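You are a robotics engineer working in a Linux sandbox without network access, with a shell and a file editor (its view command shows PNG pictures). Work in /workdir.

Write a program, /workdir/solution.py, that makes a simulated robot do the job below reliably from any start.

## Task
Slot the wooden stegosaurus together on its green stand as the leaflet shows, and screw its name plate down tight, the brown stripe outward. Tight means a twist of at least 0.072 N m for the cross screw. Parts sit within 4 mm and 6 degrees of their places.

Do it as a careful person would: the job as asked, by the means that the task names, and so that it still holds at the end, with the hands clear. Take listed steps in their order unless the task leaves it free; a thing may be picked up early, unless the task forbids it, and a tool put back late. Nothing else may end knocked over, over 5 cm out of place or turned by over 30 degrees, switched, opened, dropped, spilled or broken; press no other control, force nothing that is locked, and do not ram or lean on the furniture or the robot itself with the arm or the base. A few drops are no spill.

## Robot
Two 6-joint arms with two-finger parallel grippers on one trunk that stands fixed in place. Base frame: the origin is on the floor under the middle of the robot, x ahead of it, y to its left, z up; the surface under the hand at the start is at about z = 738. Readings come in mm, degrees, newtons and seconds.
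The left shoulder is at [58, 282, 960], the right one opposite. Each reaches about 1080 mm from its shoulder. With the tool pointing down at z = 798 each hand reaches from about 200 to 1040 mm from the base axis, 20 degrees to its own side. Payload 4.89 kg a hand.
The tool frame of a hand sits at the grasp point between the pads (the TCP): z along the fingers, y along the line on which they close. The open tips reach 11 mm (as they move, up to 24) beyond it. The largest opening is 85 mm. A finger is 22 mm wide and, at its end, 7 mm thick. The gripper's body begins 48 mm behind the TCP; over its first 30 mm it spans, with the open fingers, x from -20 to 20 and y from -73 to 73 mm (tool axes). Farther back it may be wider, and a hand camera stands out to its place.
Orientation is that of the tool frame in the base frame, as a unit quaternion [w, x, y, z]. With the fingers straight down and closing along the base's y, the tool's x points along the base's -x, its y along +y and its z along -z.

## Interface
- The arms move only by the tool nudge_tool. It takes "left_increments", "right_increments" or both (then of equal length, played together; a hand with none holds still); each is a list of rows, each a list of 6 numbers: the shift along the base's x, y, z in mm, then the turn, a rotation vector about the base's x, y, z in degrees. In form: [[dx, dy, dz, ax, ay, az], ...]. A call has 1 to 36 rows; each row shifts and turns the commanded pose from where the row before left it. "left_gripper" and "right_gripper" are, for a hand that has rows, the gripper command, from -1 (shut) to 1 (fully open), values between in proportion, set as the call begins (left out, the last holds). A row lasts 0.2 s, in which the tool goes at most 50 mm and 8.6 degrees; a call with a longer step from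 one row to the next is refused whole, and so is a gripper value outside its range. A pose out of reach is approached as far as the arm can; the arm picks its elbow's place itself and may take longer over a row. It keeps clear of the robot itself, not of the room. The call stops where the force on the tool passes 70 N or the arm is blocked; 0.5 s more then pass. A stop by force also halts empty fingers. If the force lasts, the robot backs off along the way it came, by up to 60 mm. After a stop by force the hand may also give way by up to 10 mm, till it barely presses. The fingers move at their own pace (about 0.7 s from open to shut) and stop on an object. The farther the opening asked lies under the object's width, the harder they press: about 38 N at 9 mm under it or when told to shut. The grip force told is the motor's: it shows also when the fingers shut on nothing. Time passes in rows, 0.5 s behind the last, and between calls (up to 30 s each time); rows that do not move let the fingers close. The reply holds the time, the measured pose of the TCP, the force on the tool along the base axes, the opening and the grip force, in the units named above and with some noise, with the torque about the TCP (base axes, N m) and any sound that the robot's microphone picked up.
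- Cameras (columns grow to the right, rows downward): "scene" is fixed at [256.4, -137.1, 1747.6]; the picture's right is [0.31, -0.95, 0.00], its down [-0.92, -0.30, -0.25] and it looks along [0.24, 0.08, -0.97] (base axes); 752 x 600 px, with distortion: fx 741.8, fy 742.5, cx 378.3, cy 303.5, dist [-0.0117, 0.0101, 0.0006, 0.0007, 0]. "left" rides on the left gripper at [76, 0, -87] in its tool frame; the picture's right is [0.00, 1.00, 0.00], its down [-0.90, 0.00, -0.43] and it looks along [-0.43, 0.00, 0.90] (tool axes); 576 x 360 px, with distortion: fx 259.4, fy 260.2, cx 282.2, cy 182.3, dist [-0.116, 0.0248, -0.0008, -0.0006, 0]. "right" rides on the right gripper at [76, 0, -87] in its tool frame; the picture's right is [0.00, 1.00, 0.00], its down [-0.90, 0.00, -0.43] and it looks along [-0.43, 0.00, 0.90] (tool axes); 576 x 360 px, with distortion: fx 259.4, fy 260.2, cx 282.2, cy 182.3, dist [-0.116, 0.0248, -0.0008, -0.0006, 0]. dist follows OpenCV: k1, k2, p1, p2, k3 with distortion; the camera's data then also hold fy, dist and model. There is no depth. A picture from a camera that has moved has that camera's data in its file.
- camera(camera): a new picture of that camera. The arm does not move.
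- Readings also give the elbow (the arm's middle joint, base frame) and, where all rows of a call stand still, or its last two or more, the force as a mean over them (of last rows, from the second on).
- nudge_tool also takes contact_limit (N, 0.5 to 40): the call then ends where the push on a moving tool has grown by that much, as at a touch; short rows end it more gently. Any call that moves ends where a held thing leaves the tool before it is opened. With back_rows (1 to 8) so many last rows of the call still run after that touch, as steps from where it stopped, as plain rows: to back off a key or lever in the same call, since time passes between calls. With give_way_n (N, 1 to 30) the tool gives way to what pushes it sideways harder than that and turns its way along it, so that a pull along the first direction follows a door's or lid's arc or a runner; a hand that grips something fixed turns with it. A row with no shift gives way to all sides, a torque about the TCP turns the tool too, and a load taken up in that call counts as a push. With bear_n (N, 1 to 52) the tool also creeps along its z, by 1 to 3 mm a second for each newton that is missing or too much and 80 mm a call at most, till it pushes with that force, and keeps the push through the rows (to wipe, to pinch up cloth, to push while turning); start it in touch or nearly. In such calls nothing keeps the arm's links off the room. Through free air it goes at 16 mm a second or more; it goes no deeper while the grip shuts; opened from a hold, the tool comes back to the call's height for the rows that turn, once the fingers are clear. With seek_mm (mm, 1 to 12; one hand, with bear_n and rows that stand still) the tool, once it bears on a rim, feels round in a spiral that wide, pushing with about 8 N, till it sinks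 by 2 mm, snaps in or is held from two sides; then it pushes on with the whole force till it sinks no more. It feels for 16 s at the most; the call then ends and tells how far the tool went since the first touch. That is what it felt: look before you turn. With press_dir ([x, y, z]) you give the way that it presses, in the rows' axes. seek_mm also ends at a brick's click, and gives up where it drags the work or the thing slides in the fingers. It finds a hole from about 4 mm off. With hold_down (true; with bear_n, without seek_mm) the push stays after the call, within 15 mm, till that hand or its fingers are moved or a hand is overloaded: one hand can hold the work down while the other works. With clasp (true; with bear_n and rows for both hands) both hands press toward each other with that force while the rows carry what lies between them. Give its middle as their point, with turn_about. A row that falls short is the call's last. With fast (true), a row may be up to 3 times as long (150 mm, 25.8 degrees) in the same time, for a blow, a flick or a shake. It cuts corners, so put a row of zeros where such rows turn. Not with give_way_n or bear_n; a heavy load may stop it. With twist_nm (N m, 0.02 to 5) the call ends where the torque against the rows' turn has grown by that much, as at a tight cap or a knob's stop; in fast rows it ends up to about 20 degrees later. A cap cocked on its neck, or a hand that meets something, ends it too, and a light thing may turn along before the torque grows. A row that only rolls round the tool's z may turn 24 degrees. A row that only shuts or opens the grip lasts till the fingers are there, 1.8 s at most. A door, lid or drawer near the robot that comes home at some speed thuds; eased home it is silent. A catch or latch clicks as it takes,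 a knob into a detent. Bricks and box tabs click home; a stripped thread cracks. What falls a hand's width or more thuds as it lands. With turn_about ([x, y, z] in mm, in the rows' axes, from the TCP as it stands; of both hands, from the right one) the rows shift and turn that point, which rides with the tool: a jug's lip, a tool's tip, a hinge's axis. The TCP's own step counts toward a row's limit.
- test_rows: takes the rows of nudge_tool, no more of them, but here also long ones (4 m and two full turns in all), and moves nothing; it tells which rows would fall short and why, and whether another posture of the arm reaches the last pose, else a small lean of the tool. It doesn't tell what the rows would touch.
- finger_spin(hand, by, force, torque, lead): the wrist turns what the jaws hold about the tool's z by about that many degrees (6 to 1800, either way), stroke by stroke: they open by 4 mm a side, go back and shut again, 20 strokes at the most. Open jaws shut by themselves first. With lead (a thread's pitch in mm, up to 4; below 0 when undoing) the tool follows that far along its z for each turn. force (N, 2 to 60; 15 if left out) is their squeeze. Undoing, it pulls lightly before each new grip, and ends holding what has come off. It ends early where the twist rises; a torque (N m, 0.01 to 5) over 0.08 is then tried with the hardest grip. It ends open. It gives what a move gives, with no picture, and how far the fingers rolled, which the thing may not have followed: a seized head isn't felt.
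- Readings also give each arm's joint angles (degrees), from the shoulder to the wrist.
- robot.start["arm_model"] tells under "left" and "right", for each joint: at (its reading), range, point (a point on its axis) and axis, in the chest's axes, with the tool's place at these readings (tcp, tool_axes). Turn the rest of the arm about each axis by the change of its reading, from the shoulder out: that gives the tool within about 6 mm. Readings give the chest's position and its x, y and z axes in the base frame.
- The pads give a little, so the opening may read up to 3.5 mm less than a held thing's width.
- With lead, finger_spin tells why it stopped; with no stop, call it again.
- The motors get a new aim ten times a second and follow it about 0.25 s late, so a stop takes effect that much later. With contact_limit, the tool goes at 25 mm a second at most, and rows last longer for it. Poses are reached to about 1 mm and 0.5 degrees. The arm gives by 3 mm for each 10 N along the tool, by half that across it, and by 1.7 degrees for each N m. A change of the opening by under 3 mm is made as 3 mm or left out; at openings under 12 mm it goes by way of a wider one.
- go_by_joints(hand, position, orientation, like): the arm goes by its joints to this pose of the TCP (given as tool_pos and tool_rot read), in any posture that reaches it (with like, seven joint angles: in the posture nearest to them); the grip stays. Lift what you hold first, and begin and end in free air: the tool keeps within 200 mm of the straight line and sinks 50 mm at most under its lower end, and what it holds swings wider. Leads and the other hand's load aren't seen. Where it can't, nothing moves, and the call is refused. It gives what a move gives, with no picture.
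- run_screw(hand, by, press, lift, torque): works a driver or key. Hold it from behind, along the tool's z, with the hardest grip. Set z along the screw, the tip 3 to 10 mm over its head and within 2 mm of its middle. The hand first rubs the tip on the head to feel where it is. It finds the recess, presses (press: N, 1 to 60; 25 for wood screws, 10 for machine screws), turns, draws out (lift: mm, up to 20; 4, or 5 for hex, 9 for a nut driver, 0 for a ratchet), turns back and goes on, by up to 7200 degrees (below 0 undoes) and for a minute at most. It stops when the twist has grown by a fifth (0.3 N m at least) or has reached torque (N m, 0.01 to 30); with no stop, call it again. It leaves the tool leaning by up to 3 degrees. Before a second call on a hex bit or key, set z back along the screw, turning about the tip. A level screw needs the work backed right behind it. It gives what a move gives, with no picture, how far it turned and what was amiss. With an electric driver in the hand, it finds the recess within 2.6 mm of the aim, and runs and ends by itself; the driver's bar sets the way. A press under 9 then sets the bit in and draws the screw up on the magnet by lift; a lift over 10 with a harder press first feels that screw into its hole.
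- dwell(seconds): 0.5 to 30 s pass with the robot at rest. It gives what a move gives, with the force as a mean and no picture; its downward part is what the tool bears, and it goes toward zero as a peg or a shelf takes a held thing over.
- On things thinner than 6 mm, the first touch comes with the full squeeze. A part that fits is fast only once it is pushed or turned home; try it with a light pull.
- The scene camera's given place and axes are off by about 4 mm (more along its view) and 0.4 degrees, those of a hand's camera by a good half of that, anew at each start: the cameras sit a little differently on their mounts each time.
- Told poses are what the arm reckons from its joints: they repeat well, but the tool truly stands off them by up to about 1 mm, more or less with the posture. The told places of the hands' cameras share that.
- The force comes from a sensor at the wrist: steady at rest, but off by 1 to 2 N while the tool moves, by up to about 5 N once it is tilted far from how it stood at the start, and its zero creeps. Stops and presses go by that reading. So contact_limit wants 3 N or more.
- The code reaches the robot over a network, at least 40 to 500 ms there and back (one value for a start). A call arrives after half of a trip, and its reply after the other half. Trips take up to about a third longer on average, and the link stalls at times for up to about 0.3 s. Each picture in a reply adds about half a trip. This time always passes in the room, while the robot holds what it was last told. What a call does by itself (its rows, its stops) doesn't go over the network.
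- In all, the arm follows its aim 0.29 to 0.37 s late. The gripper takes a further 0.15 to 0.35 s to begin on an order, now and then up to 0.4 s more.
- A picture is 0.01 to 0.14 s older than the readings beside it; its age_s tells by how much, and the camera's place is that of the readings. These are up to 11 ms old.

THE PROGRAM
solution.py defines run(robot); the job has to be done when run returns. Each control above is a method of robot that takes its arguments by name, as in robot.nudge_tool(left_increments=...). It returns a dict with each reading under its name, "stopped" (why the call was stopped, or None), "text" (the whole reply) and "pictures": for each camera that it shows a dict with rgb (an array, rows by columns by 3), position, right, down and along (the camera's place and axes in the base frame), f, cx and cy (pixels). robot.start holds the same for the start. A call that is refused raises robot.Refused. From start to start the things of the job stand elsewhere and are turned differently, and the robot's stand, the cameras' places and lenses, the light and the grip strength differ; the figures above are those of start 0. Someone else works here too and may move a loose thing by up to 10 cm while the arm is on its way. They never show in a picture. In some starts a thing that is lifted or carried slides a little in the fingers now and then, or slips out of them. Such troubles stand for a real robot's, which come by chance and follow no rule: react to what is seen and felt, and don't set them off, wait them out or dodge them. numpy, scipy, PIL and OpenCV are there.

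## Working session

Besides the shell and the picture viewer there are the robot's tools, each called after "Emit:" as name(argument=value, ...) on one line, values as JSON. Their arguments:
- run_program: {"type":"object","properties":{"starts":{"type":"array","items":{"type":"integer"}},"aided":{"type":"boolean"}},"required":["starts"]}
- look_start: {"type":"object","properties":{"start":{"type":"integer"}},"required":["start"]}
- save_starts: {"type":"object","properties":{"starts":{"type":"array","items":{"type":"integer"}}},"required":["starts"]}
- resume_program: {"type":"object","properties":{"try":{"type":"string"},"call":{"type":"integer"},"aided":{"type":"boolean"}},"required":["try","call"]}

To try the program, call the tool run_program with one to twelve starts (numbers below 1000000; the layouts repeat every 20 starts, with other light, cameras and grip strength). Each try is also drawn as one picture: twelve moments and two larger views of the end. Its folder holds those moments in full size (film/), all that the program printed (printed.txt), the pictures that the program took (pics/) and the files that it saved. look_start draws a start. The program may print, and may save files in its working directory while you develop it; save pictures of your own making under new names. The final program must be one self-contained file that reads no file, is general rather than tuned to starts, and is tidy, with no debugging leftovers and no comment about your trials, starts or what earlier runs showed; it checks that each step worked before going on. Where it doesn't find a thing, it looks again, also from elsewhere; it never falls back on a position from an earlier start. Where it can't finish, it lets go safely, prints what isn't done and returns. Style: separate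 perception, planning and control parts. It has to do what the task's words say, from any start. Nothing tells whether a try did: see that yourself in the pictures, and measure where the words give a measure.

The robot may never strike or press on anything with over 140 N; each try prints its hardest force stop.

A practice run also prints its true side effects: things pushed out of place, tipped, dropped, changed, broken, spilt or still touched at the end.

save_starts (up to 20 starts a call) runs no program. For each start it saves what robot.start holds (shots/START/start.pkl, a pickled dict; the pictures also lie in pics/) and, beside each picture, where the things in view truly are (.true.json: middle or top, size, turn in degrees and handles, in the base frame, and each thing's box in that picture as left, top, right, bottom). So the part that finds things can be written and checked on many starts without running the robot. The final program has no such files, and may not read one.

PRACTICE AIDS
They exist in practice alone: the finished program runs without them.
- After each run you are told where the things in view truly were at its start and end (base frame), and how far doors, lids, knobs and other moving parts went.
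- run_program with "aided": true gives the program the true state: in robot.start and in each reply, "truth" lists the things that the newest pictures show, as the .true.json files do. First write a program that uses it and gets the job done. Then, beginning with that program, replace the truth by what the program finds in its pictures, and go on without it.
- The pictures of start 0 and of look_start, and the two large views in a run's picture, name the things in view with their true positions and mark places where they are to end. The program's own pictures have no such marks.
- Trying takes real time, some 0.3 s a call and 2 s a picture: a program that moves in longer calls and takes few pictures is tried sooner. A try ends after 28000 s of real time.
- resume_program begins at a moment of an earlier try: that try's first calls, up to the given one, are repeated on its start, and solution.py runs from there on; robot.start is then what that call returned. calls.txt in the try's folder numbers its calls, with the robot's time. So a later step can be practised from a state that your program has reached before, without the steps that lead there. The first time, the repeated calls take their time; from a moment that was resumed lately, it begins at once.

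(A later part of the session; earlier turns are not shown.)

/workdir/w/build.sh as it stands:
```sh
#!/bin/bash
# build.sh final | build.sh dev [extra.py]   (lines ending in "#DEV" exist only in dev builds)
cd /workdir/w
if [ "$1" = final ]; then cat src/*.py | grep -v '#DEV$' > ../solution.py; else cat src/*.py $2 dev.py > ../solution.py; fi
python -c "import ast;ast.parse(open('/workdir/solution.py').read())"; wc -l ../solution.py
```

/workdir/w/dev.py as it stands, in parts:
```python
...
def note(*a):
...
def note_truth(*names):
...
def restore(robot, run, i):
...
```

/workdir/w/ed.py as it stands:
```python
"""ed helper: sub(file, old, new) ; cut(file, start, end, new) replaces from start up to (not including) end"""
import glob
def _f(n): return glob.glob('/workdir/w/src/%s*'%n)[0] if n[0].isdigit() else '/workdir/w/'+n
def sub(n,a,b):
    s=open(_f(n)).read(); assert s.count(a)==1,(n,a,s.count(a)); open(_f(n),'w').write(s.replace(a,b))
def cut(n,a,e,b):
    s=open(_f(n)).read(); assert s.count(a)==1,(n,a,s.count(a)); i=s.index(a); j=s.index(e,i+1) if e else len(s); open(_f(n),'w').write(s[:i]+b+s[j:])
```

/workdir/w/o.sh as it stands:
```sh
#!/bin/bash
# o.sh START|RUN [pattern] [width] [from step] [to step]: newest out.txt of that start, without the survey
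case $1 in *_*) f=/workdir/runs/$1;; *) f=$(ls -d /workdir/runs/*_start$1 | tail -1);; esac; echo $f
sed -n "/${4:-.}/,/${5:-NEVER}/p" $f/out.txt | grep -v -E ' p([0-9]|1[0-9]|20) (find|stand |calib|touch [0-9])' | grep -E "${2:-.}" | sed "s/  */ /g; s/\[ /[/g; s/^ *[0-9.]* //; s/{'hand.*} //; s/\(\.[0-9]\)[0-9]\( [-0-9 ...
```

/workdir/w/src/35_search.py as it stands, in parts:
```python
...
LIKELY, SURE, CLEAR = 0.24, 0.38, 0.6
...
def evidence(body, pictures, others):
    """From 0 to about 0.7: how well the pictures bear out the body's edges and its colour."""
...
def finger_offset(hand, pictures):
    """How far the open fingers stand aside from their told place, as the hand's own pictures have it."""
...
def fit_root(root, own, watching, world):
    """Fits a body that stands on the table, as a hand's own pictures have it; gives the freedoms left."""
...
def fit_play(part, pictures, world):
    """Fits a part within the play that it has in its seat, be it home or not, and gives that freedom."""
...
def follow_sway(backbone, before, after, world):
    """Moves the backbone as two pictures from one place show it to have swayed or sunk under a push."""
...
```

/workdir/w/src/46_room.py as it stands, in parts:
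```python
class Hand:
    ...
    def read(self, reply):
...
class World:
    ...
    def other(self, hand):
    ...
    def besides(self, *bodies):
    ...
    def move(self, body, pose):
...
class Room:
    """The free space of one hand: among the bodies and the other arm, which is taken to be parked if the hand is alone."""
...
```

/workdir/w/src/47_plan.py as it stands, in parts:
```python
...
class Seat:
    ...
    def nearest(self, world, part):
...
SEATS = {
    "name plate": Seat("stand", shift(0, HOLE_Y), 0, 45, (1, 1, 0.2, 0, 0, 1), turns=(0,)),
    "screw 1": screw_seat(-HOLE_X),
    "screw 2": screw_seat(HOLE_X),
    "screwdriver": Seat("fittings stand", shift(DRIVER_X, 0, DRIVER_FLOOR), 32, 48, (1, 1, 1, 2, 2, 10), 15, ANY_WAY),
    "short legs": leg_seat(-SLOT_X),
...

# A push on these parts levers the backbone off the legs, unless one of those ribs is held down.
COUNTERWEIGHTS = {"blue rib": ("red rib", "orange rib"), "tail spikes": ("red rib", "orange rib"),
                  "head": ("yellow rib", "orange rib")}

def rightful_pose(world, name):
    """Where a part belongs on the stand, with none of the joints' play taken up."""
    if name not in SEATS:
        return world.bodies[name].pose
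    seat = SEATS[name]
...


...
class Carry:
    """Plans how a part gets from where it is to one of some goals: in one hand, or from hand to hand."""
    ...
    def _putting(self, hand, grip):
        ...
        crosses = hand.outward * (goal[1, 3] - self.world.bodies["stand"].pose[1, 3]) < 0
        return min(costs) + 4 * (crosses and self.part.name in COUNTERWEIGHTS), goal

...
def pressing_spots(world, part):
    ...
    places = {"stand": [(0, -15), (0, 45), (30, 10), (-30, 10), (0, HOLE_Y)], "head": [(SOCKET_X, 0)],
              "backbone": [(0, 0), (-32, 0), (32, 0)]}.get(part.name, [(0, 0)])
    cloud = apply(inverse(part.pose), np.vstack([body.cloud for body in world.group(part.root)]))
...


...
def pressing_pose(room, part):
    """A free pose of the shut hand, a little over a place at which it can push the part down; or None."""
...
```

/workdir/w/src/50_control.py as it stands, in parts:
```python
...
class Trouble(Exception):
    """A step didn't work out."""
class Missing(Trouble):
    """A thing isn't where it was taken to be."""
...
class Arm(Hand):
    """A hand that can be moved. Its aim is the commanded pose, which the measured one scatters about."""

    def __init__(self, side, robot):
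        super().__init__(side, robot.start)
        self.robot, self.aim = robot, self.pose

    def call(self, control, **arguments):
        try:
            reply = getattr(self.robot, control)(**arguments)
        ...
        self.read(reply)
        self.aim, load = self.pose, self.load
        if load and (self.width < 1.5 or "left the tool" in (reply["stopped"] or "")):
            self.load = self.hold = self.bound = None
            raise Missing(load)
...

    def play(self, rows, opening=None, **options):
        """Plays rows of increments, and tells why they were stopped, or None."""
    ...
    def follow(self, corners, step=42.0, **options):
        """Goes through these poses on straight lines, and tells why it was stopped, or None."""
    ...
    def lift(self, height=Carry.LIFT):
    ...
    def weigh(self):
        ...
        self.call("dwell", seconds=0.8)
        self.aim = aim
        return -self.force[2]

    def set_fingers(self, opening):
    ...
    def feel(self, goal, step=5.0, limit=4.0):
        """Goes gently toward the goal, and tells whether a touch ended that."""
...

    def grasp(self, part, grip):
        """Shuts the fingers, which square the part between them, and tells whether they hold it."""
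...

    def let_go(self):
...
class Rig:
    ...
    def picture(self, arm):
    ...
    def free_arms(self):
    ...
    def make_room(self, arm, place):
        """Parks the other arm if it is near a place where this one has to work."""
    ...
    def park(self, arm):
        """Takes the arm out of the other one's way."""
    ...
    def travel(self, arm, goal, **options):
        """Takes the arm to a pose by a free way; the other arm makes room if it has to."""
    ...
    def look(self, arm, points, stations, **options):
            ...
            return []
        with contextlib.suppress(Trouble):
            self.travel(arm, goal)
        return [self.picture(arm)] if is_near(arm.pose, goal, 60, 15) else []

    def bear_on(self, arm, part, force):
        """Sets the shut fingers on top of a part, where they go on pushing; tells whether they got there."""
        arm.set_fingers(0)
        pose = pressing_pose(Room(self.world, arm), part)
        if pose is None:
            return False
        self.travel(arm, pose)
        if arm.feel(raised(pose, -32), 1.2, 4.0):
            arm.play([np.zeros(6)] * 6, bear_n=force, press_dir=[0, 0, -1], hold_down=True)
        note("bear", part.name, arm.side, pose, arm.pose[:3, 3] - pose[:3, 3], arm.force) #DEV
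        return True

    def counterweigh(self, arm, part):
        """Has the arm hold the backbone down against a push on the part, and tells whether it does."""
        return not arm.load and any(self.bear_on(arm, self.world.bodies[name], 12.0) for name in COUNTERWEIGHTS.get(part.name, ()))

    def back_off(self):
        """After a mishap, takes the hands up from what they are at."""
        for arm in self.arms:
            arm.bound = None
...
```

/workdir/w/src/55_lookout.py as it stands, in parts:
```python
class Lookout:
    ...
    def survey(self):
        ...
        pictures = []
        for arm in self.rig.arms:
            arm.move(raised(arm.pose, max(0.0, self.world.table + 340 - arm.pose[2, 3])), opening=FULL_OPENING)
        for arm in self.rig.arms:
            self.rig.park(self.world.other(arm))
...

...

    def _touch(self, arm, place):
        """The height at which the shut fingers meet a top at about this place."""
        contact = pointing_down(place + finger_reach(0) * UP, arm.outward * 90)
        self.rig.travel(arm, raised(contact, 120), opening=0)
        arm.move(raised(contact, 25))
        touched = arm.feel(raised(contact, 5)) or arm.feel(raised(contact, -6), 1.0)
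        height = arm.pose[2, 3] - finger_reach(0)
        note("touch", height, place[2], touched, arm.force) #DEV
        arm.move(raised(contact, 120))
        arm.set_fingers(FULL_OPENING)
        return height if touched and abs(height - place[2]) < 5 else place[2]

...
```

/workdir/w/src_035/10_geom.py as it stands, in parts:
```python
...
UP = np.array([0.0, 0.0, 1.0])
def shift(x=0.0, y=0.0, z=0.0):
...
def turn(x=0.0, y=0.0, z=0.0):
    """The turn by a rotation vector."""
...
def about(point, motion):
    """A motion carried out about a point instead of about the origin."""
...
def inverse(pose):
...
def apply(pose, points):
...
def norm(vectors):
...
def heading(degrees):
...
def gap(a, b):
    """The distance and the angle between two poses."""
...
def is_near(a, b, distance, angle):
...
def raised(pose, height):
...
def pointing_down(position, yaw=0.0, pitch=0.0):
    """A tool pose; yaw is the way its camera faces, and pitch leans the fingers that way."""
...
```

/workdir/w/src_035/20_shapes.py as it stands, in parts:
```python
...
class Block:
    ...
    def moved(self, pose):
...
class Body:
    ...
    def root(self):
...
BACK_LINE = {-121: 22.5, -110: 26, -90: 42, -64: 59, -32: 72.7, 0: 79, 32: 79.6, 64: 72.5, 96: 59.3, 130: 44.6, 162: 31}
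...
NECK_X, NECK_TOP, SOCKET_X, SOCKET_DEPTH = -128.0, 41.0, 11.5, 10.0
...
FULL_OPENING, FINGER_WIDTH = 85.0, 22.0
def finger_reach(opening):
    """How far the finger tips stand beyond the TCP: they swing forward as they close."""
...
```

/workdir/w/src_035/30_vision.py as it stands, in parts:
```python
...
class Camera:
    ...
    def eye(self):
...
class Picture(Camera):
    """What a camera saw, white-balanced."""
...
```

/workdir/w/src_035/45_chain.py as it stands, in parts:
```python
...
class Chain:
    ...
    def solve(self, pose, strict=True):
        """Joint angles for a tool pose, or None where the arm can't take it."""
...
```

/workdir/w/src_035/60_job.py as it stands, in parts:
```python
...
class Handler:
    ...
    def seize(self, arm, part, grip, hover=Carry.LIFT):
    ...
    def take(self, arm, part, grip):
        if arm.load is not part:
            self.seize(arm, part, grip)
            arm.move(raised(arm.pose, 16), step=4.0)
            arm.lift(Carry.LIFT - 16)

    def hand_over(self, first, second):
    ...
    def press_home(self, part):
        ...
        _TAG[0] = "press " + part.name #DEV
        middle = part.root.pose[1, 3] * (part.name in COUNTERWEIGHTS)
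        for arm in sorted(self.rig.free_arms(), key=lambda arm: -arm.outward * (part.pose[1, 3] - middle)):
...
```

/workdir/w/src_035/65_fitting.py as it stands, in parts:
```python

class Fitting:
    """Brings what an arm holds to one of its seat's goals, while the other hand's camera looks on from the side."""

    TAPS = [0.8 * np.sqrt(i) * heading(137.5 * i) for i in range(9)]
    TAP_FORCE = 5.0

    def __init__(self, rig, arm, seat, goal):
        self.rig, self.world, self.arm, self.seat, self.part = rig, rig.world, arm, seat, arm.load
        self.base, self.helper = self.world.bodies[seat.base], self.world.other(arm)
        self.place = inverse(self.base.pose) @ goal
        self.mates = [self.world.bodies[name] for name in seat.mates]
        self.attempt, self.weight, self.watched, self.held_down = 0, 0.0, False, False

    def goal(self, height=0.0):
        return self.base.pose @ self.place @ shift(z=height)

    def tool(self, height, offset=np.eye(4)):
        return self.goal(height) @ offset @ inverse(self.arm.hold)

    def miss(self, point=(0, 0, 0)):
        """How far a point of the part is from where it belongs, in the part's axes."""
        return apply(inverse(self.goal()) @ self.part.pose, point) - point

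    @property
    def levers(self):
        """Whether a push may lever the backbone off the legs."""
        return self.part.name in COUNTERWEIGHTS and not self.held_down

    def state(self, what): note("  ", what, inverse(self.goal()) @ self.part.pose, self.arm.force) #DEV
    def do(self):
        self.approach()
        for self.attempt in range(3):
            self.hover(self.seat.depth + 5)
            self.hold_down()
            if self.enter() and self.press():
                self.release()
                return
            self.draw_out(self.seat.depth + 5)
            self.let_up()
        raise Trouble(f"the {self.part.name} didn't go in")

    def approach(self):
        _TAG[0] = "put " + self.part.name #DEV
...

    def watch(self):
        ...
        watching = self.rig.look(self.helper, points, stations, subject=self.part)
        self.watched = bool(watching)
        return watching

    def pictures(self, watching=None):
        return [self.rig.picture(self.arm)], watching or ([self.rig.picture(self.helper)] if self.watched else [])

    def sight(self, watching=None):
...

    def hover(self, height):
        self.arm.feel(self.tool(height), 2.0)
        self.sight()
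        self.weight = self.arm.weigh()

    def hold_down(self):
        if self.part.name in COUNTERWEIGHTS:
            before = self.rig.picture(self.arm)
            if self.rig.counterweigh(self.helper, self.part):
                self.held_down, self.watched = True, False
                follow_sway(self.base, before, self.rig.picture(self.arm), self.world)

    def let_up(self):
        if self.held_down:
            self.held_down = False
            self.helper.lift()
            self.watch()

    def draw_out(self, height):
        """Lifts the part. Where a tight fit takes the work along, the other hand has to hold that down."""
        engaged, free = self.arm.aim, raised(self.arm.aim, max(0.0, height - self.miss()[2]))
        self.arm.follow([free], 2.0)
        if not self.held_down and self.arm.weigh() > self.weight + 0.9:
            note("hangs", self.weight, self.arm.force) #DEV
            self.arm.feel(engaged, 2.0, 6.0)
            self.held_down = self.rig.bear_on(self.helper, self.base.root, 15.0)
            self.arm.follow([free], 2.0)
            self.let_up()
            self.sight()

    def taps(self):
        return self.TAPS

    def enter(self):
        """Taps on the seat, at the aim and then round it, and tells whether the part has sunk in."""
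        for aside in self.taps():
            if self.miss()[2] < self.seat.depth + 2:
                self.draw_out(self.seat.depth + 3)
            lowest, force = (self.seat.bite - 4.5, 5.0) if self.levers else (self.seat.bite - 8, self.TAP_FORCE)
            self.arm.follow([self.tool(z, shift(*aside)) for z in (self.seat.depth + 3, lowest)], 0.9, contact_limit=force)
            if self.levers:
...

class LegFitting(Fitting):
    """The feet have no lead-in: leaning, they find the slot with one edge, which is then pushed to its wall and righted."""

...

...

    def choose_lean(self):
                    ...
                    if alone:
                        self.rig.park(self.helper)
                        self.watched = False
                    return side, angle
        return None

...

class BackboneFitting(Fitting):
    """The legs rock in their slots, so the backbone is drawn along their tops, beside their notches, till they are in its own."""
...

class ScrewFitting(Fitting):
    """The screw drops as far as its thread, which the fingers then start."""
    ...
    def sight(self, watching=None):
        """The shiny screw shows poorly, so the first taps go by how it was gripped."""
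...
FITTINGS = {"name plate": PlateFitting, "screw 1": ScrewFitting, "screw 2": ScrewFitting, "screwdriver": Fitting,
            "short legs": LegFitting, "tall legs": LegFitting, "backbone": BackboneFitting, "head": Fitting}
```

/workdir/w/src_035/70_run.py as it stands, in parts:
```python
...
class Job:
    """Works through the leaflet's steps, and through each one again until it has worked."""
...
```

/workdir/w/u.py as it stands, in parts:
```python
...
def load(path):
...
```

```bash
cd /workdir/w; python - <<'E'
from ed import *
# ---- control
sub('50','''    """A hand that can be moved. Its aim is the commanded pose, which the measured one scatters about."""

    def __init__(self, side, robot):
        super().__init__(side, robot.start)
        self.robot, self.aim = robot, self.pose
''','''    """A hand that can be moved. Its aim is the commanded pose, which the measured one scatters about."""

    GIVE = 0.4

    def __init__(self, side, robot):
        super().__init__(side, robot.start)
        self.robot, self.aim, self.pinning = robot, self.pose, False
''')
sub('50','''        self.aim, load = self.pose, self.load
''','''        self.aim, self.pinning, load = self.pose, "hold_down" in arguments, self.load
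''')
sub('50','''    def grasp(self, part, grip):''','''    def bear(self, force, stroke=np.zeros(3), **options):
        """Pushes down with that force, and meanwhile slides by the stroke."""
        aim = shift(*stroke) @ self.aim
        if not self.play([np.r_[stroke / 3, 0, 0, 0]] * 3 + [np.zeros(6)] * 3, bear_n=force, press_dir=[0, 0, -1], **options):
            self.aim = raised(aim, self.pose[2, 3] - aim[2, 3] - self.GIVE * self.force[2])

    def unpin(self):
        if self.pinning:
            self.lift()

    def grasp(self, part, grip):''')
cut('50','    def bear_on(self','    def back_off','''    def bear_on(self, arm, part, force):
        """Sets the shut fingers on top of a part, where they go on pushing; tells whether they do."""
        arm.set_fingers(0)
        pose = pressing_pose(Room(self.world, arm), part)
        if pose is not None:
            self.travel(arm, pose)
            if arm.feel(raised(pose, -32), 1.2, 4.0):
                arm.bear(force, hold_down=True)
            else:
                arm.lift()
            note("bear", part.name, arm.side, pose, arm.pose[:3, 3] - pose[:3, 3], arm.force) #DEV
        return arm.pinning

    def steady(self, arm, part):
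        """Has the arm hold the work down against a push or a pull on the part, and tells whether it does."""
        anchors = [self.world.bodies[name] for name in ANCHORS.get(part.name, ("stand",)) if not arm.load]
        return arm.pinning or any(self.bear_on(arm, anchor, 18.0) for anchor in anchors)

''')
sub('50','''            with contextlib.suppress(Trouble):
                if not arm.load and''','''            with contextlib.suppress(Trouble):
                arm.unpin()
                if not arm.load and''')
# ---- plan
cut('47','# A push on these parts','def rightful_pose','''# What is held down while a part is forced, if not the stand. A push on the overhanging ones levers the backbone up.
OVERHANGING = {"blue rib": ("orange rib", "red rib"), "tail spikes": ("orange rib", "red rib"), "head": ("orange rib", "yellow rib")}
ANCHORS = {**dict.fromkeys(("red rib", "orange rib", "yellow rib"), ("backbone", "stand")), **OVERHANGING}


''')
sub('47','self.part.name in COUNTERWEIGHTS','self.part.name in OVERHANGING')
sub('47','"backbone": [(0, 0), (-32, 0), (32, 0)]}','"backbone": [(x, 0) for x in (0, -32, 32, 50, -50, 64)]}')
# ---- handler
sub('60','''            self.seize(arm, part, grip)
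            arm.move(raised(arm.pose, 16), step=4.0)
            arm.lift(Carry.LIFT - 16)
''','''            base, helper = part.base, self.world.other(arm)
            fast = part.root.name == "stand" and SEATS[part.name].bite >= SOCKET_DEPTH
            self.seize(arm, part, grip)
            if fast and not self.rig.steady(helper, part):
                part.base = base
                arm.let_go()
                raise Trouble(f"the work can't be held while the {part.name} is pulled out")
            arm.move(raised(arm.pose, 16), step=4.0)
            arm.lift(Carry.LIFT - 16)
            helper.unpin()
''')
cut('60','        middle = part.root.pose[1, 3] *',None,'''        levers = part.name in OVERHANGING
        middle = part.root.pose[1, 3] * levers
        for arm in sorted(self.rig.free_arms(), key=lambda arm: -arm.outward * (part.pose[1, 3] - middle)):
            helper = self.world.other(arm)
            self.rig.make_room(arm, part.middle)
            if levers:
                self.rig.park(arm)
            pressed = self.rig.bear_on(arm, part, 16.0 if not levers or self.rig.steady(helper, part) else 5.0)
            arm.unpin()
            helper.unpin()
            if pressed:
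                return
''')
# ---- fitting
cut('65','class Fitting:','    def approach(self):','''class Fitting:
    """Brings what an arm holds to one of its seat's goals, while the other hand's camera looks on from the side."""

    TAPS = [0.8 * np.sqrt(i) * heading(137.5 * i) for i in range(9)]
    PROOF = LIKELY

    def __init__(self, rig, arm, seat, goal):
        self.rig, self.world, self.arm, self.seat, self.part = rig, rig.world, arm, seat, arm.load
        self.base, self.helper = self.world.bodies[seat.base], self.world.other(arm)
        self.place = inverse(self.base.pose) @ goal
        self.mates = [self.world.bodies[name] for name in seat.mates]
        self.attempt, self.free_force, self.post = 0, np.zeros(3), None

    def goal(self, height=0.0):
        return self.base.pose @ self.place @ shift(z=height)

    def tool(self, height, offset=np.eye(4)):
        return self.goal(height) @ offset @ inverse(self.arm.hold)

    def miss(self, point=(0, 0, 0)):
        """How far a point of the part is from where it belongs, in the part's axes."""
        return apply(inverse(self.goal()) @ self.part.pose, point) - point

    @property
    def levers(self):
        """Whether a push may lever the backbone off the legs."""
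        return self.part.name in OVERHANGING and not self.helper.pinning

    def state(self, what): note("  ", what, inverse(self.goal()) @ self.part.pose, self.arm.force - self.free_force) #DEV
    def do(self):
        self.approach()
        for self.attempt in range(3):
            self.hover(self.seat.depth + 5)
            if self.enter() and self.press():
                self.release()
                return
            self.draw_out(self.seat.depth + 5)
            self.let_up()
        raise Trouble(f"the {self.part.name} didn't go in")

''')
sub('65','''        self.watched = bool(watching)
        return watching

    def pictures(self, watching=None):
        return [self.rig.picture(self.arm)], watching or ([self.rig.picture(self.helper)] if self.watched else [])
''','''        self.post = self.helper.pose if watching else None
        return watching

    def pictures(self, watching=None):
        posted = self.post is not None and is_near(self.helper.pose, self.post, 5, 2)
        return [self.rig.picture(self.arm)], watching or ([self.rig.picture(self.helper)] if posted else [])
''')
cut('65','    def hover(self, height):','class LegFitting','''    def hover(self, height):
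        self.arm.feel(self.tool(height), 2.0)
        self.sight()
        self.free_force = self.arm.weigh()

    def hold_down(self):
        return self.rig.steady(self.helper, self.part)

    def let_up(self):
        if self.helper.pinning:
            self.helper.unpin()
            self.watch()

    def draw_out(self, height):
        """Lifts the part. Where a tight fit takes the stand along, the other hand has to hold that down."""
        engaged = self.arm.pose
        free = raised(engaged, max(0.0, height - self.miss()[2]))
        self.arm.follow([free], 2.0)
        if self.base.root.name == "stand" and not self.helper.pinning and self.arm.weigh()[2] < self.free_force[2] - 0.9:
            note("hangs", self.free_force, self.arm.force) #DEV
            self.arm.feel(engaged, 2.0, 6.0)
            self.hold_down()
            self.arm.follow([free], 2.0)
            self.let_up()
            self.sight()

    def is_in(self):
        if self.levers:
            self.sight()
        return self.miss()[2] < self.seat.bite - 2.2

    def enter(self):
        """Taps on the seat, at the aim and then round it, and tells whether the part has sunk in."""
        for aside in self.TAPS:
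            if self.miss()[2] < self.seat.depth + 2:
                self.draw_out(self.seat.depth + 3)
            self.tap(aside, 5.0)
            if self.is_in():
                return True
        return False

    def tap(self, aside, force):
        lowest, force = (self.seat.bite - 4.5, 5.0) if self.levers else (self.seat.bite - 8, force)
        self.arm.follow([self.tool(z, shift(*aside)) for z in (self.seat.depth + 3, lowest)], 0.9, contact_limit=force)
        self.state("tap") #DEV

    def press(self):
        """Pushes the part home, rocking it if it binds, and tells whether it went."""
        force = 5.0 if self.levers else 9.0
        for rock in (0, 1.2, -1.2):
            pose = self.part.pose @ about((0, 0, self.seat.joint), turn(rock, rock))
            self.arm.feel(raised(pose, -self.miss()[2] - Arm.GIVE * force) @ inverse(self.arm.hold), 0.8, force)
            self.state("pressed") #DEV
            if self.miss()[2] < 2:
                break
        return self.miss()[2] < self.seat.bite - 4

    def release(self):
        self.arm.let_go()
        self.part.base = self.base
        self.arm.lift()
        self.let_up()
        self.check()

    def check(self):
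        own, watching = self.pictures()
        fit_root(self.base.root, own, watching, self.world)
        for part in self.mates + [self.part]:
            fit_play(part, own + watching, self.world)
        note("seated", *[x for b in [self.part] + self.mates for x in (b.name, evidence(b, own + watching, self.world.besides()), inverse(SEATS[b.name].nearest(self.world, b)) @ b.pose)]); note_truth(self.part.name, *[b.name for b in self.mates]) #DEV
        if evidence(self.part, own + watching, self.world.besides()) < self.PROOF:
            raise Missing(self.part)


class JointFitting(Fitting):
    """Joins wood to wood. A joint grips more firmly than the work weighs, so the other hand holds that where it has to."""

    def do(self):
        """After a mishap, a part that is caught in its joint is left there."""
        try:
            super().do()
        except Trouble:
            if self.arm.load and self.is_caught():
                self.part.lost = True
                self.arm.let_go()
            raise

    def is_caught(self):
        return self.miss()[2] < self.seat.depth - 5 and norm(self.miss()[:2]) < 15

    def hover(self, height):
        super().hover(height)
        if self.levers:
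            before = self.rig.picture(self.arm)
            if self.hold_down():
                follow_sway(self.base, before, self.rig.picture(self.arm), self.world)

    def draw_out(self, height):
        if self.is_caught() and not self.hold_down():
            raise Trouble(f"the {self.part.name} is stuck")
        super().draw_out(height)

    def rub(self, axis):
        """Bears on the part and slides it along one of its axes, to either side, till it sinks or is held."""
        self.hold_down()
        way = self.goal()[:3, axis] * (-1 if self.miss(self.seat.joint * UP)[axis] > 0 else 1)
        force, gone = max(1.0, self.free_force[2] + (4.0 if self.levers else 7.0)), 0
        for side, end in ((1, 5), (-1, -5), (1, 0)):
            while side * gone < side * end and (self.arm.force - self.free_force) @ way * side > -9 and not self.is_in():
                self.arm.bear(force, 1.4 * side * way)
                gone += side
                self.state("rub %d %d" % (axis, gone)) #DEV
        self.arm.bear(force, 0.7 * Arm.GIVE * ((self.arm.force - self.free_force) @ way) * way)
        self.state("eased") #DEV


class RibFitting(JointFitting):
    """The notches in the back are flared on their uphill side. A rib that misses its notch rides on the back."""

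    def enter(self):
        before, behind = np.interp(self.place[0, 3] + np.array([-0.6, 0.6]), list(BACK_LINE), list(BACK_LINE.values()))
        self.tap((self.place[0, 0] * (behind - before) + _ERR[0], (0, 1.6, -1.6)[self.attempt] + _ERR[1]), 8.0)
        if not self.is_in():
            self.rub(0)
        return self.is_in()


''')
sub('65','''                        self.rig.park(self.helper)
                        self.watched = False
''','''                        self.rig.park(self.helper)
''')
sub('65','''            self.rig.park(self.helper)
            self.watched = False
''','''            self.rig.park(self.helper)
''')
cut('65','class BackboneFitting','class ScrewFitting','''class BackboneFitting(JointFitting):
    """The legs rock in their slots, so the backbone is drawn along their tops, beside their notches, till they are in its own."""

    def offset(self, height, along, across=3.0, pitch=-0.8):
        return self.tool(self.seat.depth + height, shift(along, across) @ about((0, 0, self.seat.joint), turn(y=pitch)))

    def is_in(self):
        return self.seat.height(self.world, self.part) < self.seat.bite - 2.2

    def draw_out(self, height):
        """A pull would take the legs out of the stand."""
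        if self.is_caught():
            raise Trouble("the backbone is stuck")
        super().draw_out(height)

    def enter(self):
        start = -4.5 - self.attempt
        self.arm.feel(self.offset(5, start), 2.0)
        self.arm.feel(self.offset(-4, start), 0.6, 3.0)
        self.state("touch") #DEV
        touch = self.miss()[2] - self.seat.depth
        way = [self.offset(touch - 0.8, start), self.offset(-0.7, -1), self.offset(-1, 3), self.offset(-2, 6)]
        self.arm.follow(way + [self.offset(-6, 4, 2.5, 0)], 0.7, contact_limit=14.0)
        self.state("swept") #DEV
        if self.miss()[2] > self.seat.depth - 3.5:
            return False
        self.sight()
        self.arm.follow([self.offset(-11.5, 0, -0.8 + _ERR[1], 0), self.offset(-19, 0, -0.4 + _ERR[1], 0)], 0.7, contact_limit=10.0)
        self.sight()
        self.state("bridge") #DEV
        for axis in (1, 0, 1, 0):
            if not self.is_in():
                self.rub(axis)
                self.let_up()
                self.sight()
        return self.is_in()


class PlateFitting(Fitting):
    """The plate is only laid down, with its holes over those of the stand."""

    PROOF = 0.5

    def watch(self):
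        return []

    def enter(self):
        for _ in range(4):
            self.arm.feel(self.tool(3), 2.0)
            self.arm.feel(self.tool(-4), 0.6, 3.0)
            self.state("laid") #DEV
            if norm(self.miss()[:2]) < 0.5:
                break
        return self.miss()[2] < 4

    def press(self):
        return True


''')
sub('65','"head": Fitting}','"head": JointFitting}\n_ERR = [0, 0] #DEV')
sub('50','''        self.aim = aim
        return -self.force[2]
''','''        self.aim = aim
        return self.force
''')
# ---- survey
sub('55','''        for arm in self.rig.arms:
            arm.move(raised(arm.pose, max(0.0, self.world.table + 340 - arm.pose[2, 3])), opening=FULL_OPENING)
''','''        for arm in self.rig.arms:
            arm.move(Room(self.world, arm).above(arm.pose, max(self.world.table + 340, arm.pose[2, 3])), opening=FULL_OPENING)
''')
cut('55','    def _touch(self','        note("touch"','''    def _touch(self, arm, place):
        """The height at which the shut fingers meet a top at about this place, if they get there."""
        contact = pointing_down(place + finger_reach(0) * UP, arm.outward * 90)
        way = [Room(self.world, arm).above(contact, contact[2, 3] + height) for height in (120, 25)]
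        if gap(way[1], contact)[0] > 45 or arm.chain.solve(way[1]) is None:
            return place[2]
        self.rig.travel(arm, way[0], opening=0)
        arm.move(way[1])
        touched = arm.feel(raised(way[1], -20)) or arm.feel(raised(way[1], -31), 1.0)
        height = arm.pose[2, 3] - finger_reach(0)
''')
sub('55','        arm.move(raised(contact, 120))\n','        arm.move(way[1], way[0])\n')
import re
s=open('/workdir/w/src/46_room.py').read();open('/workdir/w/src/46_room.py','w').write(s.replace('_above','above'))
E
grep -n "held_down\|watched\|COUNTERW\|counterweigh\|\.weight" src/*.py t19.py; grep -E "STEP fit|put" ../runs/035_start44/out.txt | cut -c1-80 | head -20;  grep -E "STEP fit" ../runs/035_start50/out.txt | cut -c1-80 | head -20
```

```text
t19.py:29:            if n in COUNTERWEIGHTS and p and pl:
t19.py:31:                o+='+' if any(pressing_pose(Room(w,b),w.bodies[k]) is not None for k in COUNTERWEIGHTS[n]) else '-';a.bound=None
  91.4 c56 p20 STEP fit name plate
 150.1 c74 p24 STEP fit screw 1
 301.1 c118 p33 STEP fit screw 2
 813.5 c227 p55 STEP put back screwdriver
1056.8 c340 p74 STEP fit short legs
1110.8 c368 p81 STEP fit tall legs
1166.0 c396 p88 STEP fit backbone
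1291.1 c456 p111 STEP fit backbone
1405.2 c515 p137 STEP fit red rib
1499.3 c555 p146 STEP fit red rib
1511.3 c560 p146 STEP fit red rib
1557.5 c576 p149 STEP fit red rib
  90.9 c56 p20 STEP fit name plate
 153.4 c74 p24 STEP fit screw 1
 178.0 c86 p28 STEP fit screw 1
 373.4 c148 p46 STEP fit screw 2
 926.1 c271 p74 STEP fit short legs
 976.4 c298 p81 STEP fit tall legs
1030.5 c326 p88 STEP fit backbone
1145.7 c385 p111 STEP fit red rib
1198.9 c409 p118 STEP fit orange rib
1252.4 c433 p125 STEP fit yellow rib
1304.9 c457 p132 STEP fit blue rib
1374.5 c489 p142 STEP fit tail spikes
1557.1 c564 p160 STEP fit tail spikes
1681.1 c620 p172 STEP fit tail spikes
1708.0 c631 p175 STEP fit head
```

```bash
cd /workdir/w; sed -i 's/COUNTERWEIGHTS/OVERHANGING/g' t19.py; cat > x2.py <<'E'
_RESUMES = [('035_start50', 1030.5, 88, ('fit', 'backbone')), ('035_start44', 1166.0, 88, ('fit', 'backbone'))]
_ERRS = {'backbone': (0, 3), 'red rib': (2.4, 0), 'orange rib': (-2.6, 0), 'yellow rib': (0, 2.8), 'blue rib': (2.4, 0), 'tail spikes': (-2.6, 0)}
def run(robot):
    global Rig
    r, _, i, step = min(_RESUMES, key=lambda e: abs(e[1] - robot.start['t']))
    rig = restore(robot, r, i); Rig = lambda _: rig
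    L = pickle.load(open('/workdir/runs/%s/log.pkl' % r, 'rb'))
    for a in rig.arms:
        a.offset = finger_offset(a, [Picture({**l['pic'], 'rgb': cv2.imdecode(l['pic']['rgb'], 1)}, a.correction) for l in L[:20] if l['h'] == a.side])
        note('fingers', a.offset)
    job = Job(robot); job.steps = job.steps[job.steps.index(step):]
    do = Fitting.do
    def spoiled(s):
        _ERR[:] = np.array(_ERRS.pop(s.part.name, (0, 0))) * (1 if '50' in r else -1); do(s)
    Fitting.do = spoiled
    job.do()
E
./build.sh dev x2.py
```

```text
2873 ../solution.py
```

Emit:
resume_program(try="035_start50", call=326, aided=true)

```text
start 50: the program ran to its end; ended at 1791 s after 331 calls; force stops 0; side effects: none; picture: runs/036_start50/film.png
truly, at the start (base frame, mm): dinosaur stand middle [696.0, -62.0, 747.0], turned 90.0 degrees; short leg frame middle [655.0, -352.0, 785.0], turned -30.0 degrees; tall leg frame middle [775.0, 162.0, 793.0], turned 2.0 degrees; red rib middle [683.0, 158.0, 782.0], turned 2.0 degrees; orange rib middle [615.0, -329.0, 792.0], turned -30.0 degrees; yellow rib middle [729.0, 160.0, 787.0], turned 2.0 degrees; blue rib middle [637.0, 156.0, 775.0], turned 2.0 degrees; tail spike piece middle [575.0, -307.0, 767.0], turned -30.0 degrees; dinosaur backbone middle [833.0, -30.0, 791.0], turned -84.0 degrees; dinosaur head middle [664.0, 247.0, 750.0], turned 77.0 degrees; name plate middle [580.0, -7.0, 761.0], turned -99.0 degrees; cross screw middle [595.0, 89.0, 742.0], turned 165.0 degrees; cross screw middle [771.0, -280.0, 742.0], turned 152.0 degrees; red round brick middle [745.0, 374.0, 750.0], turned 91.0 degrees; white two-by-three brick middle [661.0, 410.0, 750.0], turned -89.0 degrees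; purple two-by-two brick middle [740.0, 436.0, 750.0], turned -86.0 degrees
truly, at the end (base frame, mm): dinosaur stand middle [686.0, -59.0, 747.0], turned 87.0 degrees; short leg frame middle [664.0, -122.0, 785.0], turned -93.0 degrees; tall leg frame middle [669.0, 6.0, 793.0], turned 87.0 degrees; red rib middle [660.0, -88.0, 855.0], turned -96.0 degrees; orange rib middle [663.0, -55.0, 859.0], turned -96.0 degrees; yellow rib middle [664.0, -22.0, 869.0], turned 85.0 degrees; blue rib middle [637.0, 156.0, 775.0], turned 3.0 degrees; tail spike piece middle [575.0, -307.0, 767.0], turned -30.0 degrees; dinosaur backbone middle [665.0, -44.0, 833.0], turned 84.0 degrees; dinosaur head middle [664.0, 247.0, 750.0], turned 77.0 degrees; name plate middle [730.0, -61.0, 757.0], turned 87.0 degrees; cross screw middle [727.0, -99.0, 755.0], turned 178.0 degrees; pink two-by-three brick middle [592.0, 482.0, 750.0], turned -88.0 degrees; stubby screwdriver middle [546.0, -206.0, 791.0], turned 65.0 degrees; yellow two-by-three building plate middle [659.0, 489.0, 744.0], turned -87.0 degrees; white two-by-three brick middle [661.0, 410.0, 750.0], turned -89.0 degrees
Couldn't fit the yellow rib: the work can't be held while the yellow rib is pulled out.
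Not done: fit yellow rib
```

```bash
cd /workdir/w; ./o.sh 036_start50 "" 190 | grep -v " > \| plan \| grasp " | head -130
```

```text
/workdir/runs/036_start50
c1 p0 fingers [0.0 -0.5 0.0 | 0.0 0.0 0.0]
c1 p0 fingers [0.0 0.0 0.0 | 0.0 0.0 0.0]
c1 p0 STEP fit backbone
c5 p1 hover backbone 0.57 [831.5 -16.0 751.3 | -0.0 -0.0 -83.5] [-0.1 0.0 -0.0 | -0.0 -0.0 -0.1]
c5 p1 TRUTH backbone [833 -30 791] y-84 t0 rel[40. -143. 36.]
c15 p3 sighted [0.1 0.0 0.0 | -0.0 -0.4 -0.0] [0.5 0.4 0.6 0.5 0.4 0.5 0.5 0.4] [0.0 0.0 0.1 | -0.0 -0.2 -0.1] [0.0 0.1 0.2 | 0.0 -0.5 0.0]
c18 p5 sighted [0.5 -0.0 -0.0 | 0.0 -0.0 0.0] [0.5 0.4 0.5 0.5 0.4 0.5 0.4 0.4] [-0.0 0.0 0.0 | -0.0 -0.2 -0.0] [0.0 0.1 0.2 | 0.0 -0.5 0.0]
c21 p5 touch [-3.8 2.4 24.4 | -0.0 -0.8 -0.0] [0.1 -0.2 0.8]
c22 p5 swept [3.1 2.4 18.7 | 0.0 0.2 -0.0] [-0.3 -2. 2.5]
c24 p7 sighted [0.0 0.1 0.2 | -0.0 0.1 -0.0] [0.5 0.4 0.6 0.5 0.5 0.5 0.1 0.4] [-0.2 0.0 0.1 | 0.0 1.1 0.0] [-0.1 0.0 0.1 | 0.0 0.8 0.0]
c27 p9 sighted [0.5 -0.3 0.1 | -0.0 -0.6 0.0] [0.5 0.4 0.7 0.5 0.5 0.5 0.0 0.4] [-0.1 0.0 0.0 | -0.0 0.5 0.0] [-0.0 -0.0 0.0 | 0.0 0.1 0.0]
c27 p9 bridge [0.5 2.6 12.3 | 0.1 -0.4 0.3] [-0.2 -0.3 1.5]
c29 p9 rub 1 1 [0.1 0.7 12.4 | 0.2 -0.3 0.4] [-1.8 -2.4 5.9]
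c30 p9 rub 1 2 [0.9 -0.6 11.9 | 0.2 -0.3 0.4] [-2.4 -2. 6.7]
c31 p9 rub 1 3 [1.1 -1.7 12.0 | 0.3 -0.4 0.4] [-2.8 -2. 6.8]
c32 p9 rub 1 4 [1.2 -3.1 12.3 | 0.3 -0.4 0.4] [-3. -1.8 7.2]
c33 p9 rub 1 5 [1.0 -4.1 12.1 | 0.3 -0.4 0.2] [-3. -2.3 7.5]
c34 p9 rub 1 4 [1.0 -4.0 12.0 | 0.2 -0.5 0.4] [-1.9 -2.1 6.7]
c35 p9 rub 1 3 [0.9 -2.7 11.5 | 0.2 -0.3 0.4] [-1.7 -2.9 6. ]
c36 p9 rub 1 2 [0.6 -1.6 10.5 | 0.0 -0.3 0.4] [-0.7 -3. 5.7]
c37 p9 rub 1 1 [0.1 -0.2 9.7 | -0.0 -0.3 0.4] [0.1 -3.2 7.7]
c38 p9 rub 1 0 [0.0 0.3 9.5 | -0.1 -0.4 0.3] [0.9 -2.6 5.3]
c39 p9 rub 1 -1 [-0.2 1.2 9.6 | -0.4 -0.3 0.3] [2.2 -1.9 5.5]
c40 p9 rub 1 -2 [-0.2 3.0 9.7 | -0.2 -0.3 0.3] [2.6 -2.6 5.7]
c41 p9 rub 1 -3 [0.1 4.1 9.6 | -0.4 -0.3 0.3] [2.4 -2.9 7.1]
c42 p9 rub 1 -4 [-0.1 5.2 9.5 | -0.4 -0.3 0.3] [2.7 -3.3 7.8]
c43 p9 rub 1 -5 [-0.1 7.3 9.5 | -0.2 -0.3 0.2] [2. -3.3 6.5]
c44 p9 rub 1 -4 [0.1 6.5 9.2 | -0.1 -0.4 0.2] [0.9 -3.4 5.7]
c45 p9 eased [0.0 6.3 9.1 | -0.1 -0.2 0.1] [0.6 -3.8 8. ]
c47 p11 sighted [3.8 0.0 -0.1 | -0.0 -3.8 -0.1] [0.6 0.4 0.7 0.5 0.4 0.5 0. 0.4] [-0.3 0.3 0.2 | -0.1 -0.2 0.2] [0.1 0.0 0.0 | -0.0 -0.9 0.0]
c48 p11 rub 0 1 [1.5 3.5 8.9 | -0.0 -4.1 0.5] [0.6 -4. 7.3]
c49 p11 rub 0 2 [3.6 3.8 8.9 | -0.1 -4.2 0.6] [0.9 -3.9 8. ]
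c50 p11 rub 0 3 [4.8 4.0 8.8 | -0.0 -4.1 0.6] [1.1 -4.1 7.5]
c51 p11 rub 0 4 [6.4 4.3 8.5 | -0.0 -4.2 0.6] [0.8 -2.9 7.1]
c52 p11 rub 0 5 [8.0 4.4 8.6 | -0.0 -4.2 0.6] [1.2 -2.3 5.7]
c53 p11 rub 0 4 [7.7 4.5 8.5 | -0.0 -4.2 0.6] [1.2 -1.4 7.5]
c54 p11 rub 0 3 [7.3 4.5 8.0 | 0.0 -4.5 0.5] [0.3 0.8 7.1]
c55 p11 rub 0 2 [5.4 4.5 7.6 | 0.0 -4.5 0.5] [0.2 1. 7.1]
c56 p11 rub 0 1 [4.7 4.3 7.4 | -0.0 -4.6 0.5] [0.6 1.5 7. ]
c57 p11 rub 0 0 [3.2 4.1 6.9 | -0.0 -4.6 0.7] [0.9 2.1 7.4]
c58 p11 rub 0 -1 [2.1 4.5 6.8 | -0.0 -4.6 0.7] [0.9 4. 7.9]
c59 p11 rub 0 -2 [0.1 4.7 6.8 | -0.0 -4.6 0.8] [1. 3.5 6.2]
c60 p11 rub 0 -3 [-1.7 4.6 6.7 | -0.0 -4.6 0.8] [0.7 3. 6.5]
c61 p11 rub 0 -4 [-2.3 4.6 6.8 | 0.0 -4.5 0.8] [1. 4.1 6.4]
c62 p11 rub 0 -5 [-4.1 4.2 6.9 | -0.0 -4.6 0.8] [0.8 3.4 5.9]
c63 p11 rub 0 -4 [-3.3 4.1 6.9 | -0.1 -4.5 0.8] [1.1 0.7 6.3]
c64 p11 rub 0 -3 [-3.1 4.1 6.9 | 0.1 -4.4 0.8] [-0.7 -0.7 6.5]
c65 p11 rub 0 -2 [-3.0 3.8 7.0 | 0.0 -4.2 0.8] [-1.1 -3.6 6.9]
c66 p11 rub 0 -1 [-1.5 4.3 6.6 | 0.1 -4.1 0.6] [-0.8 -3.8 6.3]
c67 p11 rub 0 0 [-0.0 3.9 6.8 | -0.0 -3.9 0.7] [0.2 -3.6 8.1]
c68 p11 eased [0.1 4.1 6.8 | -0.0 -4.1 0.7] [1.1 -0.7 5.7]
c70 p13 sighted [1.6 0.1 -0.0 | 0.1 -1.5 -0.0] [0.6 0.4 0.7 0.5 0.5 0.5 0. 0.4] [0.1 0.3 -0.0 | -0.1 -2.8 0.1] [0.3 -0.0 0.0 | 0.0 -3.0 0.1]
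c71 p13 rub 1 1 [-1.1 0.9 6.7 | 0.3 -5.6 0.0] [-2.2 -1.2 6. ]
c72 p13 rub 1 2 [0.1 -0.3 5.6 | 0.4 -5.7 0.0] [-1. 1.9 5.1]
c73 p13 rub 1 3 [-0.4 -1.6 3.6 | 0.4 -5.7 -0.0] [-2. 1.4 5.8]
c74 p13 rub 1 4 [0.0 -2.0 3.3 | 0.4 -5.6 -0.0] [-4. 1. 6.7]
c75 p13 eased [0.4 -2.2 2.4 | 0.2 -5.6 -0.1] [-1.2 1.9 5.8]
c77 p15 sighted [-3.0 0.1 0.4 | 0.0 3.0 -0.0] [0.6 0.4 0.7 0.5 0.5 0.5 0. 0.4] [0.1 -0.1 0.0 | 0.0 -2.8 -0.1] [0.2 -0.0 0.0 | 0.0 -2.8 0.1]
c78 p15 pressed [0.3 -1.4 -0.1 | 0.3 -2.7 -0.1] [-1.7 2.5 7.7]
c82 p17 seated backbone 0.50 [-1.7 -0.2 0.6 | 0.8 -0.4 -0.0] short legs 0.59 [0.0 -0.0 0.0 | 0.0 -1.5 -0.1] tall legs 0.49 [0.1 -0.0 0.2 | 0.2 -1.5 0.0]
c82 p17 TRUTH leg frame [663 -121 785] y-92 t1 rel[-65. 20. 30.]; leg frame [669 7 794] y88 t1 rel[63. 18. 39.]; backbone [667 -44 827] y88 t0 rel[12. 18. 72.]
c82 p17 STEP fit red rib
c85 p18 hover red rib 0.80 [682.7 157.7 743.0 | -0.0 0.1 2.9] [0.2 -0.0 -0.0 | -0.0 0.1 0.3]
c85 p18 TRUTH red rib [683 158 782] y2 t0 rel[215. 10. 27.]
c95 p20 sighted [-0.1 -0.1 0.3 | -0.6 -0.1 -0.1] [0.6 0.5 0.5 0.6 0.6 0.5] [-1.7 0.5 -0.1 | 0.5 -0.0 -0.0]
c98 p22 sighted [0.4 0.1 0.0 | 0.8 0.0 0.1] [0.7 0.5 0.7 0.6 0.5 0.5] [-1.5 -0.3 0.7 | 0.4 -0.2 -0.0]
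c100 p22 tap [2.4 -0.4 10.6 | -0.2 -0.3 -0.1] [-0.1 0.3 0.7]
c104 p22 bear backbone left [669.2 16.8 898.8 | 140.0 0.0 -1.8] [-0.2 1.3 -18.2] [-4.3 0.4 18.9]
c105 p22 rub 0 1 [1.8 -0.3 10.4 | -0.1 -0.5 -0.1] [-2.6 -2.4 7.3]
c106 p22 rub 0 2 [1.4 -0.2 10.1 | 0.1 -0.6 -0.2] [-0.4 -4.4 5.1]
c107 p22 rub 0 3 [0.1 0.0 10.2 | 0.0 -0.8 -0.2] [-1.2 -5. 7.2]
c108 p22 rub 0 4 [-1.7 -0.0 7.8 | 0.0 -0.5 -0.1] [-0.8 -3.1 4.2]
c109 p22 eased [-1.6 -0.0 4.4 | 0.0 -0.4 -0.1] [-0.1 -3. 4.3]
c110 p22 pressed [-1.2 0.2 -0.4 | 0.2 -0.6 -0.2] [-1.5 -2.7 8.9]
c119 p25 seated red rib 0.67 [0.9 0.4 -0.4 | 0.5 -1.0 0.1] backbone 0.54 [-0.7 -0.2 0.6 | -0.0 0.0 -0.1]
c119 p25 TRUTH red rib [665 -89 845] y-93 t1 rel[-33. 19. 90.]; backbone [667 -44 827] y87 t0 rel[12. 18. 72.]
c119 p25 STEP fit orange rib
c121 p26 hover orange rib 0.66 [614.9 -328.8 742.5 | 0.0 -0.1 150.4] [-0.0 -0.0 -0.0 | 0.0 -0.1 -0.1]
c121 p26 TRUTH range rib [615 -329 792] y-30 t0 rel[-274. 60. 37.]
c130 p28 sighted [-0.3 0.6 0.9 | -0.1 0.0 -0.0] [0.5 0.5 0.5 0.6 0.5 0.5] [-1.6 0.1 0.0 | 0.1 0.5 0.0]
c133 p30 sighted [0.3 0.4 0.4 | 0.9 -0.0 0.0] [0.6 0.5 0.6 0.6 0.5 0.5] [-0.8 -0.1 0.3 | 0.2 -0.0 -0.1]
c135 p30 tap [-2.2 0.2 12.5 | 0.2 0.0 -0.2] [0.3 -0.4 0.4]
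c137 p30 rub 0 1 [-1.4 0.2 12.5 | 0.1 0.2 -0.2] [-0.4 -2.4 6.1]
c138 p30 rub 0 2 [-0.5 0.2 12.4 | 0.1 0.3 -0.2] [-0.2 -2.9 6.3]
c139 p30 rub 0 3 [0.7 0.1 12.5 | 0.0 0.3 -0.3] [1. -3.2 6. ]
c140 p30 rub 0 4 [1.6 0.3 12.6 | 0.0 0.3 -0.3] [0.4 -2.6 6.4]
c141 p30 rub 0 5 [2.7 0.3 12.5 | 0.0 0.4 -0.3] [0.3 -4.3 6.1]
c142 p30 rub 0 4 [2.6 0.5 12.5 | 0.2 0.3 -0.2] [-0.7 -2.7 7.8]
c143 p30 rub 0 3 [2.7 0.5 12.7 | 0.0 0.0 -0.3] [0.7 -0.5 5.8]
c144 p30 rub 0 2 [2.0 0.0 12.7 | 0.0 -0.0 -0.3] [0.8 1. 7.5]
c145 p30 rub 0 1 [-0.2 0.2 12.5 | 0.0 -0.0 -0.3] [0.2 -0.1 7.3]
c146 p30 rub 0 0 [-1.2 0.5 12.6 | 0.0 -0.0 -0.3] [0.5 0.7 7.6]
c147 p30 rub 0 -1 [-1.9 0.2 12.6 | 0.1 -0.1 -0.3] [-1. 1.1 7.3]
c148 p30 rub 0 -2 [-3.0 0.0 12.4 | 0.1 -0.3 -0.2] [-0.6 2.7 7.2]
c149 p30 rub 0 -3 [-4.5 0.0 12.6 | 0.0 -0.4 -0.3] [-0.1 3.8 7.5]
c150 p30 rub 0 -4 [-5.5 0.0 12.6 | 0.0 -0.4 -0.3] [-0.2 4.1 7.3]
c151 p30 rub 0 -5 [-7.4 0.3 12.6 | 0.0 -0.4 -0.3] [-0.4 2.9 7.2]
c152 p30 rub 0 -4 [-7.5 -0.4 12.4 | 0.1 -0.0 -0.2] [-0.9 0.5 7.2]
c153 p30 rub 0 -3 [-6.7 -0.0 12.6 | 0.1 0.0 -0.2] [-0.6 -1.3 7.5]
c154 p30 rub 0 -2 [-5.8 0.1 12.4 | 0.1 0.1 -0.2] [-0.1 -1.3 7.7]
c155 p30 rub 0 -1 [-4.9 -0.3 12.3 | 0.1 0.2 -0.2] [-1.2 -2.3 8.2]
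c156 p30 rub 0 0 [-3.4 0.4 12.3 | 0.1 0.3 -0.2] [-0.4 -2.6 6.2]
c157 p30 eased [-3.3 0.5 12.3 | 0.1 0.1 -0.2] [0.5 -0.6 7.2]
c158 p30 TROUBLE the orange rib is stuck
c161 p30 STEP fit orange rib
c168 p33 find orange rib 0.49 [665.4 -60.0 814.4 | 0.2 -0.0 87.2]
c168 p33 TRUTH range rib [666 -60 863] y-93 t1 rel[-2. 19. 108.]
c172 p33 bear orange rib right [665.8 -60.1 950.6 | 180.0 0.0 113.5] [0.1 0.1 -15.1] [-0.7 -0.2 15.9]
c179 p36 inspected backbone 0.60 [0.5 0.3 -0.2 | 0.2 -0.4 0.0]
c179 p36 inspected orange rib 0.54 [-3.4 -0.2 12.9 | -0.2 1.6 -1.0]
c179 p36 TROUBLE the orange rib isn't home
c179 p36 STEP fit orange rib
c182 p37 hover orange rib 0.63 [665.6 -61.3 814.3 | -0.0 1.2 87.2] [-0.0 0.2 0.0 | -0.0 0.0 0.3]
c182 p37 TRUTH range rib [666 -60 863] y-93 t1 rel[-2. 19. 108.]
c188 p37 bear backbone left [668.2 20.1 896.8 | -180.0 56.0 87.9] [0.5 -0.3 -15.7] [-2.7 -0.5 18.4]
c196 p39 sighted [0.3 -0.4 -0.5 | -0.1 -0.1 -0.0] [0.5 0.5 0.5 0.6 0.5 0.5] [-0.5 0.8 -0.4 | 0.4 -0.2 -0.7]
c199 p41 sighted [-0.0 0.6 -0.2 | 0.1 0.0 -0.0] [0.5 0.5 0.6 0.6 0.5 0.5] [-0.5 -0.2 0.2 | -0.2 -0.2 -0.3]
c201 p41 tap [-0.2 0.0 5.8 | -0.1 0.1 0.0] [0.2 -0.5 4.2]
c202 p41 pressed [0.2 0.0 0.3 | -0.1 0.0 0.0] [-0.8 -0.4 9.5]
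c206 p43 seated orange rib 0.56 [-0.6 -0.2 0.1 | -0.0 0.4 -0.5] backbone 0.59 [-0.3 -0.2 0.3 | -0.1 -0.2 -0.0]
c206 p43 TRUTH range rib [666 -59 852] y-92 t0 rel[-1. 19. 97.]; backbone [667 -46 827] y88 t0 rel[12. 18. 72.]
c206 p43 STEP fit yellow rib
c210 p44 hover yellow rib 0.64 [728.7 160.4 742.5 | -0.0 -0.2 3.4] [-0.0 -0.0 0.0 | -0.0 -0.2 0.2]
c210 p44 TRUTH ellow rib [729 161 787] y3 t0 rel[221. -36. 32.]
c220 p46 sighted [1.0 -1.0 0.6 | 0.1 -0.3 -0.0] [0.5 0.6 0.5 0.6 0.4 0.6] [0.5 0.4 -1.5 | -0.1 -0.5 0.0]
c223 p48 sighted [-0.7 0.7 -0.5 | -0.3 0.2 0.0] [0.7 0.4 0.6 0.6 0.5 0.6] [-0.5 -0.1 -0.1 | 0.0 -0.5 -0.1]
c225 p48 tap [0.2 2.2 11.2 | 0.0 0.0 0.4] [0.1 -0.6 1.1]
c229 p48 bear stand right [736.8 -66.8 795.4 | 140.0 0.0 -117.9] [0.5 -0.2 -15.9] [-2.5 0. 18.1]
c230 p48 rub 0 1 [-1.3 1.9 11.0 | -0.2 0.0 0.4] [-0.5 1.7 7.1]
```

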